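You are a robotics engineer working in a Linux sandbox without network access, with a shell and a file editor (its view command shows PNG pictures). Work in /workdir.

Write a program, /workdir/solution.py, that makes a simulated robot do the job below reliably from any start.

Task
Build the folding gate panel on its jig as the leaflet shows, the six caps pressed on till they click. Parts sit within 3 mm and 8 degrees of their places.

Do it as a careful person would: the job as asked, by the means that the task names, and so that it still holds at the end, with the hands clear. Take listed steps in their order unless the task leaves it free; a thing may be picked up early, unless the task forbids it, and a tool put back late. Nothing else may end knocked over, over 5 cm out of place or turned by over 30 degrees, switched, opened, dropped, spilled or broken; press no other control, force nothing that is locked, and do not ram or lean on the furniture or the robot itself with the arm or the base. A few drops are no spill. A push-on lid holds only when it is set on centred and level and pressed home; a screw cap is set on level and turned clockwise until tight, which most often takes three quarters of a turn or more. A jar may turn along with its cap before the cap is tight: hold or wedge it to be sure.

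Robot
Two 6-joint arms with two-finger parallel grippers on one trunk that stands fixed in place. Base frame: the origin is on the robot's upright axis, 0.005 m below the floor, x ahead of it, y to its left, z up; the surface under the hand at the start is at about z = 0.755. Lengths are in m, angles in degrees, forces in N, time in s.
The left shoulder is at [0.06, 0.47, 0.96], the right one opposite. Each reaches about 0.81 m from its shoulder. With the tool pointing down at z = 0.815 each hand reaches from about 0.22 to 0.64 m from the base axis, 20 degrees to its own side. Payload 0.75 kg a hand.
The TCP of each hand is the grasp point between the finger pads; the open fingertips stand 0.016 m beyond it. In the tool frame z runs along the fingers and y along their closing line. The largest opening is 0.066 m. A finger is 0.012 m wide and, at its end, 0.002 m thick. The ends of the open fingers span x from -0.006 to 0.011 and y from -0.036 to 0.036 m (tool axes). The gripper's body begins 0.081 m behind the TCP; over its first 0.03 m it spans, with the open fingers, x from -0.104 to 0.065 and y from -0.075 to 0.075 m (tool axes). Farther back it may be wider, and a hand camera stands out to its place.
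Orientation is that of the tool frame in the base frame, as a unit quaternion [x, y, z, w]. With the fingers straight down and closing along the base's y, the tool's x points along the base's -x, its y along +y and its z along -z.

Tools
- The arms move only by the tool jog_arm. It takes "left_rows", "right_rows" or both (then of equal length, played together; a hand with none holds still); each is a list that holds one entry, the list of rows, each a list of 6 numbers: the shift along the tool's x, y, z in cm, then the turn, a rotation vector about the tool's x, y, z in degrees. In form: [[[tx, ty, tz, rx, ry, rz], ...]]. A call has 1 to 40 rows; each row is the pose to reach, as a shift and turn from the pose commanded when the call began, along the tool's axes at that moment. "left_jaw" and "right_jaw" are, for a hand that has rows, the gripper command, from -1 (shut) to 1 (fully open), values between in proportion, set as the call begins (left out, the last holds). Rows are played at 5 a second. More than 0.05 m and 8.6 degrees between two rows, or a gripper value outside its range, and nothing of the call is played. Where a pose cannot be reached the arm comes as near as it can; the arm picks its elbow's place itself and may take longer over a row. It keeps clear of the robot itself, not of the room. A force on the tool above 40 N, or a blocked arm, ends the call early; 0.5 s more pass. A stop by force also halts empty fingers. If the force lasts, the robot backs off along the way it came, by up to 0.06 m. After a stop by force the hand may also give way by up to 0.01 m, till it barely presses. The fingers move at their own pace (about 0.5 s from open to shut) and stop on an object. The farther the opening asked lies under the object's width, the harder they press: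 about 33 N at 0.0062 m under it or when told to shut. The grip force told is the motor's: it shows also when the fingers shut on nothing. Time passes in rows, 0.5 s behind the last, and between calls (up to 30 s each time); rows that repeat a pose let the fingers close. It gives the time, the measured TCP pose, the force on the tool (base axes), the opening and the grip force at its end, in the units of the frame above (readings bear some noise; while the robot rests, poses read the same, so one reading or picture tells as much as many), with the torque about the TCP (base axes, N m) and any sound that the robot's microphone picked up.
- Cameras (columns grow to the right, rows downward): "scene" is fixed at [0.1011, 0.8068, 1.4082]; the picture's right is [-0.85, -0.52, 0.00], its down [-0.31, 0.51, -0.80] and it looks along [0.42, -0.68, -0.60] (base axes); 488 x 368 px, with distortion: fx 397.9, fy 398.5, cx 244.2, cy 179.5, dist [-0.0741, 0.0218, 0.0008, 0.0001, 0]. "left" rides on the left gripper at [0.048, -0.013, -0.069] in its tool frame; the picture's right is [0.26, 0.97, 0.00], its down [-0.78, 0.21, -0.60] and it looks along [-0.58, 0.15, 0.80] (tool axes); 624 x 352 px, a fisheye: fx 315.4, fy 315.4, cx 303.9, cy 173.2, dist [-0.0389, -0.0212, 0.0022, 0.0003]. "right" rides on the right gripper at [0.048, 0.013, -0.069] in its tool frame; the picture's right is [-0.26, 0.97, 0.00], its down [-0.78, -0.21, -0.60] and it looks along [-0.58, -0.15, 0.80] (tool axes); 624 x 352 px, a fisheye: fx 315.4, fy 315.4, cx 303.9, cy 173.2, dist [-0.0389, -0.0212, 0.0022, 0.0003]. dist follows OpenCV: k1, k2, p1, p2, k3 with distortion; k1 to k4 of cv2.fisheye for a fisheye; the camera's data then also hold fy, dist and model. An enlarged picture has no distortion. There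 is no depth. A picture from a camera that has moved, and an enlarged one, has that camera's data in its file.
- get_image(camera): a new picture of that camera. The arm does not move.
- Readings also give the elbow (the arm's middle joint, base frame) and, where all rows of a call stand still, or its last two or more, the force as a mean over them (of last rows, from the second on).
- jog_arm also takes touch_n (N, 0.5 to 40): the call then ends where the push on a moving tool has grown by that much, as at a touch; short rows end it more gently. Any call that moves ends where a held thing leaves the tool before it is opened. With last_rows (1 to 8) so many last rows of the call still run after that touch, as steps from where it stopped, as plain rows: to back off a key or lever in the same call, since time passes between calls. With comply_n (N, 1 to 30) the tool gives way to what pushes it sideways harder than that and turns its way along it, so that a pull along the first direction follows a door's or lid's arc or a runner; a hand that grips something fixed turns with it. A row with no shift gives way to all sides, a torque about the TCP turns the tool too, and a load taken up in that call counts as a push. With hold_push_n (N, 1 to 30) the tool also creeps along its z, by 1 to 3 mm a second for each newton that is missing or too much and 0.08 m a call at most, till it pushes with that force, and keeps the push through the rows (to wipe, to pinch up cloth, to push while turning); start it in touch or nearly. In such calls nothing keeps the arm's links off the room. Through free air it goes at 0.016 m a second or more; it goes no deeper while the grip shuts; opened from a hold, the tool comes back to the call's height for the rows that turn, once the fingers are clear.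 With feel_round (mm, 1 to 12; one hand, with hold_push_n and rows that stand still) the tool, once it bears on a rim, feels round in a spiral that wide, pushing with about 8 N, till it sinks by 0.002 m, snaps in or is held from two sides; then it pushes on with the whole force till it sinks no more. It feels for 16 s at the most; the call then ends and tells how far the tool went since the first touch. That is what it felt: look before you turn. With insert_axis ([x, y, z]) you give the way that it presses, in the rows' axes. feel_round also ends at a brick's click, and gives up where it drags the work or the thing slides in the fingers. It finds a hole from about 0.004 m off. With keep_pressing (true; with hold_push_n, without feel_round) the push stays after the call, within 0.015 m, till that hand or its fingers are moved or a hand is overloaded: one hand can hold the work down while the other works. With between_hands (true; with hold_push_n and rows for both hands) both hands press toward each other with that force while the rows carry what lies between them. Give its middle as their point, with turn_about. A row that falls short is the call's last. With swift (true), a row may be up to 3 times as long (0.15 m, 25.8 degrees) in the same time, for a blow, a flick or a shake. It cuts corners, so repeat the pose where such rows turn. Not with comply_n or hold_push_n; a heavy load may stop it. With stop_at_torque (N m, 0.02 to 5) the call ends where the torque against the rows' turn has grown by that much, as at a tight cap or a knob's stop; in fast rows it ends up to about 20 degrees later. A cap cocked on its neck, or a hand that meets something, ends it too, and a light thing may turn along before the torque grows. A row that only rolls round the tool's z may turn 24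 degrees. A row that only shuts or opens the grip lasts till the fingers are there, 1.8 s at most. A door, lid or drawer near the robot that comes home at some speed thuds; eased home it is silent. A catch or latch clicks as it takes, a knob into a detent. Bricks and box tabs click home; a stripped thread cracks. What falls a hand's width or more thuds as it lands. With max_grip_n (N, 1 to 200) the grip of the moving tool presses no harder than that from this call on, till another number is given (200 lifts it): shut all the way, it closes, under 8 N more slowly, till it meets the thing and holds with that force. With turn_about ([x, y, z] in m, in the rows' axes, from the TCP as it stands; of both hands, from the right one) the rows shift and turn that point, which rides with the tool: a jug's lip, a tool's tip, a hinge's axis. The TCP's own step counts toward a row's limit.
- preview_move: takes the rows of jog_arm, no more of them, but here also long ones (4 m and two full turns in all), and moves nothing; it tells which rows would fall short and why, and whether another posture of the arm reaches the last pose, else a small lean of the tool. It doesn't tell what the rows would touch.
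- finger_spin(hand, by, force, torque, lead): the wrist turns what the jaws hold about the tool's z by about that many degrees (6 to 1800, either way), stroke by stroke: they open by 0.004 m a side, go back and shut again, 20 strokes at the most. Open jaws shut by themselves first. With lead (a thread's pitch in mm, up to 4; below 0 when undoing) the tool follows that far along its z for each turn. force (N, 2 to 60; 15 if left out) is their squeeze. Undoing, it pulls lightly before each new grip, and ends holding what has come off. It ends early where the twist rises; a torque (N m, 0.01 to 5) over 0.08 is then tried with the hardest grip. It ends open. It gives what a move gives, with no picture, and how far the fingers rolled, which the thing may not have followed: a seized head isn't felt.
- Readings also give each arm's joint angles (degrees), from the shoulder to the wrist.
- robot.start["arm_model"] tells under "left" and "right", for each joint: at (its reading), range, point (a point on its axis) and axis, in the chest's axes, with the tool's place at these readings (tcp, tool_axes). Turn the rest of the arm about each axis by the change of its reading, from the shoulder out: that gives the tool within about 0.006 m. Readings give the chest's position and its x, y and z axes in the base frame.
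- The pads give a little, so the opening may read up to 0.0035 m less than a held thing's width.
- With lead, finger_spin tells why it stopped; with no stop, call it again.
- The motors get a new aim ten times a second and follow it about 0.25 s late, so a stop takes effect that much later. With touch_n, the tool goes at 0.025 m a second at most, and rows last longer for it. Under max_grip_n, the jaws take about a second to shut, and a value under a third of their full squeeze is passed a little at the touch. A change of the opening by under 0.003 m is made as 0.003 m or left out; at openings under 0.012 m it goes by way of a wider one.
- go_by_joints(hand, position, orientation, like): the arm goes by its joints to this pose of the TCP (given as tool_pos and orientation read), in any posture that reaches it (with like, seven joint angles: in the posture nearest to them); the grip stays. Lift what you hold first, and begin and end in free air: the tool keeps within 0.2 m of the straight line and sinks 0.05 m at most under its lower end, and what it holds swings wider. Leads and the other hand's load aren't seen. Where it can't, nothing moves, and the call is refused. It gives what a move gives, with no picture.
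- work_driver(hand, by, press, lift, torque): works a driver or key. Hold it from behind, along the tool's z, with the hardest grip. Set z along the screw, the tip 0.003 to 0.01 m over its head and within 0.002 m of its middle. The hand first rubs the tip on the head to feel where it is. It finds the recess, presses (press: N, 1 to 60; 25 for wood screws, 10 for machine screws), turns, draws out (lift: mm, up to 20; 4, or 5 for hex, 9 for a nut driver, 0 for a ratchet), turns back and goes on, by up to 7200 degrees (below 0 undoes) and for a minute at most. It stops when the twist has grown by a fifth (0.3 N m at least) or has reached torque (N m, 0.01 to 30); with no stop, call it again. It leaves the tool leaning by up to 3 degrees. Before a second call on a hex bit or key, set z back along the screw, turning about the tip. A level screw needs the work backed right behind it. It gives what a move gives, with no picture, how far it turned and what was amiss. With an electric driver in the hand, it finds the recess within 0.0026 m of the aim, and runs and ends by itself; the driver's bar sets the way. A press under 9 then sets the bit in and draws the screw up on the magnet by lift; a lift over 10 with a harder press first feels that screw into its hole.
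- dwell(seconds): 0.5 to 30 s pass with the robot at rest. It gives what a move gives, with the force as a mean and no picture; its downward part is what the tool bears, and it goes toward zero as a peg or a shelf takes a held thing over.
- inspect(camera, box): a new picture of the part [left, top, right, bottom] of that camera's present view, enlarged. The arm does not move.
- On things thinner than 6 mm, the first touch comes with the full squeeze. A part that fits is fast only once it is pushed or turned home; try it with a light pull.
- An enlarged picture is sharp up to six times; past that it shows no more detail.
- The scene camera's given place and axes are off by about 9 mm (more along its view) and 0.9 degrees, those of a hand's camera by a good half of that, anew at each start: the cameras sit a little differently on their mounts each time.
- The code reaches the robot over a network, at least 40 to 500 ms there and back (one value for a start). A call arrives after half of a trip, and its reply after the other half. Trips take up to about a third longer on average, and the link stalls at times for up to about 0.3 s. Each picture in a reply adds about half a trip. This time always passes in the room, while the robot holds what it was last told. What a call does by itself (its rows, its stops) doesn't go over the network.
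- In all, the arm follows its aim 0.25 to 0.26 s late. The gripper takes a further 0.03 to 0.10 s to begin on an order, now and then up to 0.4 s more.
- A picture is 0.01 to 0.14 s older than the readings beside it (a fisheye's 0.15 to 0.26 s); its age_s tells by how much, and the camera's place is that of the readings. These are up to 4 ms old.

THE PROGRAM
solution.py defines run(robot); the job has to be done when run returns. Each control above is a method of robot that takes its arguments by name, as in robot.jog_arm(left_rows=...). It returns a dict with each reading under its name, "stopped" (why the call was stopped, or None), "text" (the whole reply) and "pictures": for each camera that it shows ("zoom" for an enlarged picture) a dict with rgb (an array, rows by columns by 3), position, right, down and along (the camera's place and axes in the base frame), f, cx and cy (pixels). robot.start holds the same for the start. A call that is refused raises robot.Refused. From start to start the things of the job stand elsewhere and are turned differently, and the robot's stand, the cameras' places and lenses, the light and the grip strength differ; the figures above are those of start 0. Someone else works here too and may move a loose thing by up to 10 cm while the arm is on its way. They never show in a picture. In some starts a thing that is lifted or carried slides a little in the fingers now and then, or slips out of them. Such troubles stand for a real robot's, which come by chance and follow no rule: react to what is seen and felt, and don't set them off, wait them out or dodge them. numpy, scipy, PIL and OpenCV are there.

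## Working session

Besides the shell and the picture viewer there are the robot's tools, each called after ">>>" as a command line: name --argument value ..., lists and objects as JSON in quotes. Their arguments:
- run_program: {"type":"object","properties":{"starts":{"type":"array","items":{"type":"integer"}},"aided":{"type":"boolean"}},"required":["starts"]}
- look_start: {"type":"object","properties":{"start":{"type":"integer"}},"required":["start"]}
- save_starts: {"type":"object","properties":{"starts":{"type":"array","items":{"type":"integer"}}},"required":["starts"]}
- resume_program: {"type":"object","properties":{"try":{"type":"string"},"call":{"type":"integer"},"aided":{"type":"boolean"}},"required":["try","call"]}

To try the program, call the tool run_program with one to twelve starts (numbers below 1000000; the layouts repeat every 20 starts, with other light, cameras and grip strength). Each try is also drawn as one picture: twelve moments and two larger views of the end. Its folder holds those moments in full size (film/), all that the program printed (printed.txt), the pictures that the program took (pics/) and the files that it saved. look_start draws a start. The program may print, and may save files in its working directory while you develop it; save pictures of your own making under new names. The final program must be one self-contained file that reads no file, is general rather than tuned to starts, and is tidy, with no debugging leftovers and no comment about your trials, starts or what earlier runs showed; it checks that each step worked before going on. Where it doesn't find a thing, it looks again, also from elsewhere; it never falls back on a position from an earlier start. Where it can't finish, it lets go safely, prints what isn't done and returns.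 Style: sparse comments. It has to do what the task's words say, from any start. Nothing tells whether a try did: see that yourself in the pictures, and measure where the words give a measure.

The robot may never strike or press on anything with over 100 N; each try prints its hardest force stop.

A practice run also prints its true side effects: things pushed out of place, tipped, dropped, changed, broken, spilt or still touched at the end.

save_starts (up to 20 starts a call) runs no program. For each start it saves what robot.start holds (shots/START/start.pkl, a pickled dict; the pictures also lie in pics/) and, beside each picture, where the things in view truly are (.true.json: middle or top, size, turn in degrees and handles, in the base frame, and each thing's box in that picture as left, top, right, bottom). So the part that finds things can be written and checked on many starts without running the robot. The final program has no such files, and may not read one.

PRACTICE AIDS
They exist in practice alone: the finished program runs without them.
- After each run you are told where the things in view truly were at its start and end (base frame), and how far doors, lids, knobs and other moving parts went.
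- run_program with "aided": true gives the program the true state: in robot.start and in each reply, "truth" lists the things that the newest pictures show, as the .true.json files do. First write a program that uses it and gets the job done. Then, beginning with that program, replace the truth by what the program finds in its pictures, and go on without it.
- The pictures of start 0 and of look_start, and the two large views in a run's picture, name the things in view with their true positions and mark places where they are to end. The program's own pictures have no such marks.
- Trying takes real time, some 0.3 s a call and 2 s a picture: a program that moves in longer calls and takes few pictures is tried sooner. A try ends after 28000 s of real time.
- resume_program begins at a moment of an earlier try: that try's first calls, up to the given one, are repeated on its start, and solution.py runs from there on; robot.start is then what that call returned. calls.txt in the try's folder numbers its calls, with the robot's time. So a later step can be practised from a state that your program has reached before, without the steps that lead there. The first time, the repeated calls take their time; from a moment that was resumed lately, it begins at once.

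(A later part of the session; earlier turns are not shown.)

View /tmp/l.png

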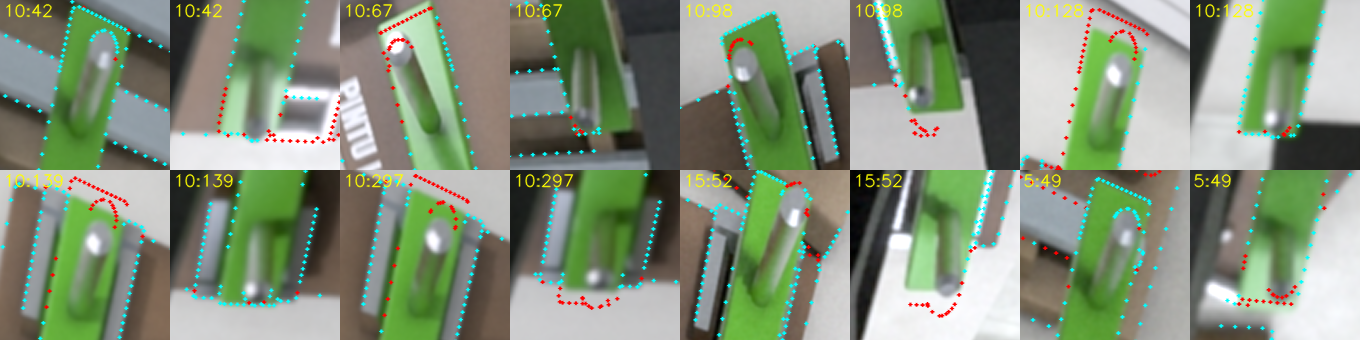

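```bash
cd /workdir && wc -l src/*.py && cat src/a_geo.py src/b_vis.py
```

```text
  245 src/a_geo.py
  225 src/b_vis.py
  284 src/c_arm.py
  317 src/d_map.py
  146 src/e_plan.py
  273 src/f_task.py
 1490 total
"""Builds the folding gate panel on its jig. Lengths are in mm and angles in radians."""
import itertools

import cv2
import numpy as np
from numpy.linalg import inv, norm
from scipy.spatial import ConvexHull
from scipy.spatial.transform import Rotation

DEG = np.pi / 180


class Trouble(Exception):
    """A step did not work out."""


# ---------------------------------------------------------------- frames

def shift(x=0.0, y=0.0, z=0.0):
    p = np.stack(np.broadcast_arrays(x, y, z), -1)
    T = np.tile(np.eye(4), p.shape[:-1] + (1, 1))
    T[..., :3, 3] = p
    return T


def spin(axis, angle):
    i, j = {'x': (1, 2), 'y': (2, 0), 'z': (0, 1)}[axis]
    T = np.tile(np.eye(4), np.shape(angle) + (1, 1))
    T[..., i, i] = T[..., j, j] = np.cos(angle)
    T[..., j, i] = np.sin(angle)
    T[..., i, j] = -T[..., j, i]
    return T


def level(x, y, z, yaw=0.0):
    return shift(x, y, z) @ spin('z', yaw)


def raised(pose, height):
    return shift(z=height) @ pose


def yaw_of(T):
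    return np.arctan2(T[..., 1, 0], T[..., 0, 0])


def twist(v):
    T = shift(*v[:3])
    T[:3, :3] = Rotation.from_rotvec(v[3:]).as_matrix()
    return T


def untwist(T):
    return np.concatenate([T[..., :3, 3], Rotation.from_matrix(T[..., :3, :3]).as_rotvec()], -1)


def apply(T, points):
    points = np.asarray(points, float)
    moved = points @ np.swapaxes(T[..., :3, :3], -1, -2)
    return moved + (T[..., :3, 3] if points.ndim == 1 else T[..., None, :3, 3])


def wrap(angle, period=2 * np.pi):
    return (angle + period / 2) % period - period / 2


# ---------------------------------------------------------------- kinematics

SIDE = {'left': 1, 'right': -1}
SHOULDER = {hand: np.array([60.0, 470.0 * side, 960.0]) for hand, side in SIDE.items()}
UPPER_ARM, FOREARM = np.array([59.55, 0.0, 300.0]), 300.0
WRIST = 199.7
FLANGE = spin('y', 90 * DEG) @ shift(z=WRIST)
JOINT_MIN = np.array([-100, -100, -68, -171, 12, -171]) * DEG
JOINT_MAX = np.array([100, 68, 84, 171, 122, 171]) * DEG


def forward(hand, q):
    return (shift(*SHOULDER[hand]) @ spin('z', q[..., 0]) @ spin('y', q[..., 1]) @ shift(*UPPER_ARM)
            @ spin('y', q[..., 2]) @ shift(FOREARM) @ spin('x', q[..., 3]) @ spin('y', q[..., 4])
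            @ spin('x', q[..., 5]) @ FLANGE)


def backward(hand, T):
    """Joint angles for tool poses, NaN where out of reach."""
    wrist = T @ inv(FLANGE)
    x, y, z = np.moveaxis(wrist[..., :3, 3] - SHOULDER[hand], -1, 0)
    out, upper = np.hypot(x, y), norm(UPPER_ARM)
    span = np.hypot(out, z)
    with np.errstate(invalid='ignore'):
        rise = np.arctan2(z, out) + np.arccos((upper ** 2 + span ** 2 - FOREARM ** 2) / (2 * upper * span))
    waist, shoulder = np.arctan2(y, x), np.arctan2(UPPER_ARM[2], UPPER_ARM[0]) - rise
    pitch = -np.arctan2(z - upper * np.sin(rise), out - upper * np.cos(rise))
    M = spin('y', -pitch) @ spin('z', -waist) @ wrist
    return np.stack([waist, shoulder, pitch - shoulder, np.arctan2(M[..., 1, 0], -M[..., 2, 0]),
                     np.arccos(np.clip(M[..., 0, 0], -1, 1)), np.arctan2(M[..., 0, 1], M[..., 0, 2])], -1)


def joint_room(q):
    """How far the joints are from their ends and, counted as an angle, the hand from the robot's body."""
    hand = apply(forward('left', q), [[0, 0, 16], [-115, 0, -110], [65, 0, -90], [0, -75, -100], [0, 75, -100]])
    clear = np.minimum(norm((hand - SHOULDER['left'])[..., :2], axis=-1) - 100,
                       np.maximum(hand[..., 0] - 205, hand[..., 2] - 860))
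    return np.nan_to_num(np.concatenate([q - JOINT_MIN, JOINT_MAX - q, clear / 200], -1), nan=-1.0).min(-1)


def jacobian(function, x, step=1e-5):
    """Motion of a pose in its own axes for each variable."""
    back = inv(function(x))
    return np.stack([untwist(back @ function(x + d)) / step for d in np.eye(len(x)) * step], -1)


# ---------------------------------------------------------------- shapes

TABLE, WALNUT, PLY, GREEN, STEEL, ZINC, BRASS, BLACK, UNSEEN = range(9)
COLOURS = np.array([[150, 150, 150], [66, 53, 44], [110, 94, 74], [64, 129, 33], [88, 93, 98],
                    [112, 122, 131], [82, 64, 27], [29, 30, 33], [0, 0, 0]], float)
GLARING = np.array([[150, 150, 150], [84, 69, 58], [128, 111, 89], [130, 185, 100], [170, 172, 178],
                    [142, 152, 161], [215, 185, 110], [48, 49, 54], [0, 0, 0]], float)
DECK, NEST_TOP, TRAY = 14.5, 21.0, 10.5
PITCH, PIN_Y, PIN_TOP, HOLE_Y = 125.0, 85.0, 31.0, 105.4
POST_TOP, LAYER, CAP_TOP, SNAP = 14.0, 4.0, 14.0, 2.3


class Solid:
    """A convex solid with optional upright holes."""

    def __init__(self, points, stuff, holes=(), traced=True):
        self.points, self.stuff, self.holes = np.array(points, float), stuff, holes
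        self.traced = traced and stuff != UNSEEN
        hull = ConvexHull(self.points)
        self.planes, face = np.unique(hull.equations.round(5) + 0.0, axis=0, return_inverse=True)
        self.edges = np.array([[*np.delete(hull.simplices[a], k), face[a], face[b]] for a in range(len(face))
                               for k, b in enumerate(hull.neighbors[a]) if face[a] < face[b]])
        low, high = self.points.min(0), self.points.max(0)
        self.middle, self.radius = (low + high) / 2, norm(high - low) / 2
        self.rims = np.zeros((0, 2), int)
        for (x, y, r), z in itertools.product(holes, (low[2], high[2])):
            index = len(self.points) + np.arange(24)
            self.rims = np.r_[self.rims, np.c_[index, np.roll(index, 1)]]
            self.points = np.r_[self.points, turned([(r, z)], x, y)]

    def hit(self, eye, rays):
        depth, middle = np.full(len(rays), np.inf), self.middle - eye
        near = np.flatnonzero((rays @ middle) ** 2 > middle @ middle - self.radius ** 2)
        if len(near):
            rays = rays[near]
            slope = rays @ self.planes[:, :3].T + 1e-12
            t = -(self.planes[:, :3] @ eye + self.planes[:, 3]) / slope
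            enter, leave = np.where(slope < 0, t, 0).max(1), np.where(slope > 0, t, 1e4).min(1)
            solid = enter < leave
            for x, y, r in self.holes:
                solid &= np.maximum(*[norm(eye[:2] + rays[:, :2] * t[:, None] - [x, y], axis=1)
                                      for t in (enter, leave)]) > r
            depth[near[solid]] = enter[solid]
        return depth

    def outline(self, eye):
        facing = self.planes[:, :3] @ eye + self.planes[:, 3] > 0
        ends = np.r_[self.edges[facing[self.edges[:, 2]] != facing[self.edges[:, 3]], :2], self.rims]
        return self.points[ends[:, 0]], self.points[ends[:, 1]]


def turned(profile, x=0.0, y=0.0):
    return [[x + r * np.cos(a), y + r * np.sin(a), z] for r, z in profile for a in np.arange(24) * 15 * DEG]


def block(x0, x1, y0, y1, z0, z1, bevel=0.0):
    corners = itertools.product(((x0, 1), (x1, -1)), ((y0, 1), (y1, -1)), ((z0, 1), (z1, -1)))
    return [np.array(c)[:, 0] + bevel * np.array(c)[:, 1] * keep for c in corners for keep in 1 - np.eye(3)]


def jig_solids():
    """The deck and its nests, whose inner faces mirror the posts."""
    solids = [Solid(block(-150, 150, -125, 125, 0, DECK, 2.4), WALNUT)]
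    for x, end, (a, b, stuff) in itertools.product((-PITCH, 0, PITCH), (-1, 1), ((1.8, 6.0, STEEL), (0, 1.8, UNSEEN))):
        wall = ((a, DECK), (b, DECK), (b, NEST_TOP), (a, min(NEST_TOP, 18.2 + 2 * a)))
        solids.append(Solid([[x + side * (9 + b), end * (111 + d), z] for side in (-1, 1) for d, z in wall], stuff))
        solids += [Solid([[x + side * (9 + d), end * y, z] for y in (85, 111) for d, z in wall], stuff)
                   for side in (-1, 1)]
    return solids


def slat_solid(*holes):
    rim = [(8, 0), (8, LAYER)]
    return Solid(turned(rim, y=-HOLE_Y) + turned(rim, y=HOLE_Y), ZINC, [(0, y, 3.64) for y in holes])


SHAPES = {
    'jig': jig_solids(),
    'post tray': [Solid(block(-109.6, 109.6, -125, 125, 0, TRAY, 1), PLY)]
    + [Solid(turned([(6, TRAY), (6, 20)], 75, y), PLY, traced=False) for y in (-90, -30, 30, 90)],
    'slat tray': [Solid(block(-115, 115, -125, 125, 0, TRAY, 1), PLY)]
    + [Solid(block(-108, 48, y - 5, y + 5, TRAY, 20.5), PLY, traced=False) for y in (-60, 60)],
    'post': [Solid(block(-7.9, 7.9, -109.5, 109.5, 0, POST_TOP, 0.8), GREEN)]
    + [Solid(turned([(3, POST_TOP), (3, PIN_TOP - 1.3), (1.7, PIN_TOP)], y=y), STEEL) for y in (-PIN_Y, PIN_Y)],
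    'riveted slat': [slat_solid(-HOLE_Y, HOLE_Y), Solid(turned([(2.9, LAYER), (2.9, 8.7), (1.75, 10)]), BRASS)],
    'plain slat': [slat_solid(-HOLE_Y, 0, HOLE_Y)],
    'spacer': [Solid(turned([(7.8, 0), (8.2, 0.4), (8.2, 3.6), (7.8, LAYER)]), BRASS, [(0, 0, 3.6)])],
    'cap': [Solid(turned([(7.65, 0), (7.65, 10.7), (5.7, CAP_TOP)]), BLACK)],
}

# Sections of a finger: z, least and most x, inner and outer y beyond half the opening.
FINGER = np.array([[16, -1.85, 8.1, -0.15, 1.6], [-12, -11.7, 13.5, 2.5, 14], [-39, -21.5, 20.5, 5, 26],
                   [-52, -28, 29.5, 6.1, 30], [-81, -28, 29.5, 8, 30]])
PALM = [block(-38, 30, -75, 75, -130, -81), block(30, 65, -30, 30, -110, -73),
        [[x, y, z] for y in (-22, 22) for x, z in ((-38, -88), (-104, -99), (-115, -122), (-38, -150))],
        block(-35, 35, -35, 35, -230, -130)]


def finger_piece(sections, side, opening, grow=0.0):
    return [[x, side * (opening / 2 + y), z + grow] for z, x0, x1, y0, y1 in sections
            for x in (x0 - grow, x1 + grow) for y in (y0 - grow / 3, y1 + grow)]


def hand_solids(opening, traced=False):
    solids = [Solid(points, UNSEEN) for points in (PALM[0], PALM[2])]
    for side in (-1, 1):
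        solids.append(Solid(finger_piece(FINGER[:2], side, opening), BLACK) if traced else
                      Solid(finger_piece(FINGER[:2], side, opening, 0.8), UNSEEN))
        solids += [Solid(finger_piece(sections, side, opening, 1.5), UNSEEN)
                   for sections in (FINGER[1:3], FINGER[2:])]
    return solids


class Body:
    """A thing in the map. The columns of `doubt` are the motions, in its own axes, that a picture may correct."""

    def __init__(self, kind, pose, solids=None):
        self.kind, self.pose, self.solids = kind, pose, solids or SHAPES[kind]
        self.doubt = np.zeros((6, 0))
        self.rides = False
        self.slot = None
        self.failures = self.rested = 0
        self.edges, self.match = 0, 0.0

    @property
    def place(self):
        return self.pose[:3, 3]

    def loosen(self, across, upward=0.0):
        turn = 0.0 if self.kind in ('spacer', 'cap') else 0.01
        spread = np.array([across, across, upward, upward * turn, 0, across * turn])
        self.doubt = np.diag(spread)[:, spread > 0]
        return self


# ---------------------------------------------------------------- vision

WIDE, MEDIUM, NARROW = [0, 0, 624, 352], [60, 0, 548, 352], [128, 0, 480, 346]


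def tint(rgb):
    total = rgb.sum(-1) + 24
    return np.stack([1.3 * (rgb[..., 0] - rgb[..., 1]) / total, (rgb[..., 1] - rgb[..., 2]) / total,
                     0.09 * np.log(total)], -1)


def white_of(rgb):
    """The colour of the table top: the bright, pale part of the picture."""
    pixels = rgb[::4, ::4].reshape(-1, 3).astype(float)
    pale = pixels[(np.ptp(pixels, axis=1) < 0.25 * pixels.max(1)) & (pixels.max(1) > 60)]
    if len(pale) < 100:
        return COLOURS[TABLE]
    return np.median(pale[pale.sum(1) >= np.percentile(pale.sum(1), 30)], axis=0)


class View:
    """An enlarged, and so undistorted, picture of a hand camera."""

    def __init__(self, picture, white):
        self.f, self.centre = picture['f'], np.array([picture['cx'], picture['cy']]) - 0.5
        self.image = cv2.GaussianBlur((picture['rgb'] * (COLOURS[TABLE] / white)).astype(np.float32), (0, 0), 0.7)
        self.size = np.array(self.image.shape[1::-1])

    def pixels(self, points):
        return points[..., :2] / np.maximum(points[..., 2:], 1e-3) * self.f + self.centre

    def rays(self, pixels):
        rays = np.c_[(pixels - self.centre) / self.f, np.ones(len(pixels))]
        return rays / norm(rays, axis=1)[:, None]

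    def shows(self, pixels):
        return ((pixels > 4) & (pixels < self.size - 5)).all(-1)

    def colours(self, pixels):
        pixels = np.clip(pixels, -1e4, 1e4).astype(np.float32)
        return cv2.remap(self.image, pixels[..., 0], pixels[..., 1], cv2.INTER_LINEAR,
                         borderMode=cv2.BORDER_REPLICATE)


def cast(bodies, camera, rays):
    """Depth, stuff and body index that each ray meets first."""
    depth, stuff, owner = np.full(len(rays), 1e4), np.full(len(rays), TABLE), np.full(len(rays), -1)
    for index, body in enumerate(bodies):
        seen = inv(body.pose) @ camera
        local = rays @ seen[:3, :3].T
        for solid in body.solids:
            t = solid.hit(seen[:3, 3], local)
            first = t < depth
            depth[first], stuff[first], owner[first] = t[first], solid.stuff, index
    return depth, stuff, owner


def outline_points(bodies, camera, view):
    """Points along all outlines. Columns: place, direction, body index, stuff."""
    rows = [np.zeros((0, 8))]
    for index, body in enumerate(bodies):
        seen = inv(camera) @ body.pose
        eye = inv(seen)[:3, 3]
        for solid in body.solids:
            if not solid.traced:
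                continue
            a, b = solid.outline(eye)
            if solid.stuff in (STEEL, BRASS):
                # Upright metal faces mirror what lies around them, so only their upper edges show.
                upper = np.minimum(a[:, 2], b[:, 2]) > solid.middle[2]
                a, b = a[upper], b[upper]
            a, b = apply(seen, a), apply(seen, b)
            length = norm(b - a, axis=1)
            steps = length * view.f / np.maximum((a[:, 2] + b[:, 2]) / 2, 60)
            steps /= np.where(length > 20, np.clip(steps.sum() / 120, 3, 9), 2.5)
            steps = np.minimum(steps, length / np.where(length > 20, 2, 0.4)) + 1e-9
            run = np.r_[0, np.cumsum(steps)]
            at = np.arange(0.5, run[-1])
            k = np.searchsorted(run, at) - 1
            along = b[k] - a[k]
            rows.append(np.c_[a[k] + along * ((at - run[k]) / steps[k])[:, None], along,
                              np.tile([index, solid.stuff], (len(k), 1))])
    rows = np.concatenate(rows)
    return rows[(rows[:, 2] > 15) & view.shows(view.pixels(rows[:, :3]))]


class Edges:
    """The visible outline points of the map in one view, with the picture's edges across each."""

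    def __init__(self, bodies, camera, view, reach, traced):
        rows = outline_points(bodies[:traced], camera, view)
        pixels, distance = view.pixels(rows[:, :3]), norm(rows[:, :3], axis=1)
        along = view.pixels(rows[:, :3] + 1e-3 * rows[:, 3:6]) - pixels
        normal = along[:, ::-1] * [1, -1] / (norm(along, axis=1)[:, None] + 1e-12)
        both = view.rays(np.r_[pixels - 0.7 * normal, pixels + 0.7 * normal])
        depth, stuff, owner = [x.reshape(2, -1) for x in cast(bodies, camera, both)]
        own = (owner == rows[:, 6]) & (stuff == rows[:, 7]) & (abs(depth - distance) < 20)
        normal[own[1]] *= -1
        behind = np.where(own[1], stuff[0], stuff[1])
        keep = ((own[0] ^ own[1]) & (behind != rows[:, 7]) & (behind != UNSEEN)
                & (np.where(own[1], depth[0], depth[1]) > distance - 2))
        self.view, self.pixels, self.normal = view, pixels[keep], normal[keep]
        self.points, self.owner = rows[keep, :3], rows[keep, 6].astype(int)
        if keep.any():
            self.reach = max(3.0, reach * view.f / np.median(self.points[:, 2]))
            self.search(rows[keep, 7].astype(int), behind[keep])

    def search(self, stuff, behind):
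        step = max(1.0, self.reach / 20)
        count = np.ceil(self.reach / step) + 3
        offsets = np.arange(-count, count + 1) * step
        line = self.pixels[:, None] + self.normal[:, None] * offsets[:, None]
        beside = (self.normal[:, ::-1] * [1.5, -1.5])[:, None]
        colours = sum(self.view.colours(line + k * beside) for k in (-1, 0, 1)) / 3
        sharp = norm(colours[:, 2:] - colours[:, :-2], axis=-1)
        a, b, c = sharp[:, 1:-3], sharp[:, 2:-2], sharp[:, 3:-1]
        peak = (b >= a) & (b > c)
        self.offsets = offsets[3:-3] + step * np.where(peak, 0.5 * (a - c) / np.minimum(a - 2 * b + c, -1e-6), 0)
        tints = tint(colours)

        def score(inside):
            contrast = tint(COLOURS[behind]) - tint(inside)
            g = (tints * (contrast / np.maximum((contrast ** 2).sum(1), 0.04 ** 2)[:, None])[:, None]).sum(-1)
            broad, fine = (g[:, 6:] + g[:, 5:-1] - g[:, 1:-5] - g[:, :-6]) / 2, g[:, 4:-2] - g[:, 2:-4]
            return np.where(peak & (broad > 0.25), np.sqrt(np.clip(broad, 0, 1.2) * np.clip(fine, 0, 1)), 0)
        self.scores = np.maximum(score(COLOURS[stuff]), 0.7 * score(GLARING[stuff]))

    def linearise(self, bodies, camera, camera_doubt):
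        """Sets how far each point moves across its edge for each doubt of the camera and the bodies."""
        P = self.points
        g = np.c_[self.normal, -(self.normal * P[:, :2]).sum(1) / P[:, 2]] * self.view.f / P[:, 2:]
        still = ~np.array([body.rides for body in bodies])[self.owner]
        columns = [-(np.c_[g, np.cross(P, g)] * still[:, None]) @ camera_doubt]
        for index, body in enumerate(bodies):
            mine, back = self.owner == index, inv(body.pose) @ camera
            local = g[mine] @ back[:3, :3].T
            columns.append(np.zeros((len(P), body.doubt.shape[1])))
            columns[-1][mine] = np.c_[local, np.cross(apply(back, P[mine]), local)] @ body.doubt
        # Blur and bevels make a whole outline look a little wider or narrower, which must not pass for depth.
        swelling = (self.owner[:, None] == np.arange(len(bodies))) * (0.1 + 0.06 * self.view.f / P[:, 2:])
        self.slopes = np.hstack(columns + [swelling])

    def choose(self, change, spread):
        miss = self.offsets - (self.slopes @ change)[:, None]
        weights = self.scores * np.exp(-miss ** 2 / (2 * spread ** 2))
        best = np.arange(len(miss)), weights.argmax(1)
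        self.found = (weights[best] > 0.1) & (abs(miss[best]) < 1.5)
        return self.offsets[best], weights[best] / spread ** 2


def fit(bodies, camera, camera_doubt, views, reach, traced=None):
    """Moves the camera and the bodies, within their doubts, till the outlines lie on the pictures' edges."""
    first_camera, first_poses = camera, [body.pose for body in bodies]
    ends = np.cumsum([camera_doubt.shape[1]] + [body.doubt.shape[1] for body in bodies])
    state, change = np.zeros((2, ends[-1] + len(bodies)))
    for radius in np.geomspace(reach, 1.2, max(2, int(np.ceil(np.log(reach / 1.2) / np.log(2.3))) + 1)):
        sets = [e for e in (Edges(bodies, camera, view, radius, traced) for view in views) if len(e.points)]
        for edges in sets:
            edges.linearise(bodies, camera, camera_doubt)
        change[:ends[-1]] = 0
        for share in (0.6, 0.42, 0.3, 0.21, 0.15, 0.12):
            information, pull = np.eye(len(state)), -state
            for edges in sets:
                offset, weight = edges.choose(change, max(edges.reach * share, 1.0))
                information = information + edges.slopes.T @ (edges.slopes * weight[:, None])
                pull = pull + edges.slopes.T @ (weight * offset)
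            change = np.linalg.solve(information, pull)
        state[:ends[-1]] += change[:ends[-1]]
        camera = first_camera @ twist(camera_doubt @ state[:ends[0]])
        for body, pose, part in zip(bodies, first_poses, np.split(state, ends)[1:]):
            body.pose = (camera @ inv(first_camera) if body.rides else np.eye(4)) @ pose @ twist(body.doubt @ part)
    for index, body in enumerate(bodies[:traced]):
        body.edges = sum((e.owner == index).sum() for e in sets)
        body.match = sum(e.found[e.owner == index].sum() for e in sets) / max(body.edges, 1)
    DEV.fitted(sets)  # DEV
    return camera


def likeness(rgb, stuffs):
    """How likely each pixel is to show one of these stuffs."""
    known = tint(np.r_[COLOURS[:UNSEEN], GLARING[:UNSEEN]]).astype(np.float32)
    miss = (((tint(rgb)[..., None, :] - known) / np.float32([0.03, 0.03, 0.04])) ** 2).sum(-1)
    odds = (1 + miss / 4) ** -4
    return odds[..., np.isin(np.arange(len(known)) % UNSEEN, stuffs)].sum(-1) / odds.sum(-1)


def spot(kind, view, camera, cover, z, centre, span, count, elsewhere=()):
    """The likeliest poses for a thing at height z, by its colour and shape in the picture as seen from above."""
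    solid = SHAPES[kind][0]
    stuffs = {PLY: (PLY, GREEN, BRASS, WALNUT), ZINC: (ZINC, TABLE)}.get(solid.stuff, (solid.stuff,))
    width, length, top = np.ptp(solid.points, axis=0)
    cell = 5.0 if width > 50 else 1.5 if length > 50 else 1.0
    line = np.arange(-span, span, cell)
    grid = np.stack(np.broadcast_arrays(centre[0] + line, centre[1] + line[:, None], z + top), -1)
    pixels = view.pixels(apply(inv(camera), grid))
    coarse = np.stack(np.meshgrid(*[np.arange(2, n, 4) for n in view.size]), -1)
    hidden = (cast(cover, camera, view.rays(coarse.reshape(-1, 2)))[2] >= 0).reshape(coarse.shape[:2])
    column, row = np.moveaxis(np.clip(pixels // 4, 0, view.size // 4 - 1).astype(int), -1, 0)
    alike = likeness(view.colours(pixels), stuffs)
    if solid.stuff == PLY:
        alike = cv2.morphologyEx(alike, cv2.MORPH_CLOSE, np.ones((7, 7)))
    evidence = (2 * alike - 1) * (view.shows(pixels) & ~hidden[row, column])
    for body in elsewhere:
        evidence[(abs(apply(inv(body.pose), grid)[..., :2]) < body.solids[0].points.max(0)[:2]).all(-1)] = -1
    half = int(solid.radius / cell) + 5
    found = []
    for yaw in np.arange(0, 180, 5 if width > 50 else 3 if length > 50 else 180) * DEG:
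        corners = (apply(spin('z', yaw), solid.points)[:, :2] / cell + half).round().astype(np.int32)
        inside = cv2.fillConvexPoly(np.zeros((2 * half + 1,) * 2, np.float32), cv2.convexHull(corners), 1)
        around = cv2.dilate(inside, cv2.getStructuringElement(cv2.MORPH_ELLIPSE, (9, 9))) - inside
        score = cv2.filter2D(evidence.astype(np.float32), -1, (inside / inside.sum() - around / around.sum()) / 2,
                             borderType=cv2.BORDER_CONSTANT)
        peaks = (score == cv2.dilate(score, np.ones((11, 11)))) & (score > 0.15)
        found += [(s, level(x, y, z, yaw)) for s, (x, y, _) in zip(score[peaks], grid[peaks])]
    poses = []
    for _, pose in sorted(found, key=lambda f: -f[0]):
        steps = [inv(other) @ pose for other in poses]
        if not any((abs(s[:2, 3]) < [0.7 * width, 0.7 * length]).all() and abs(wrap(yaw_of(s), np.pi)) < 30 * DEG
                   for s in steps):
            poses.append(pose)
            if len(poses) == count:
                break
    return poses
```

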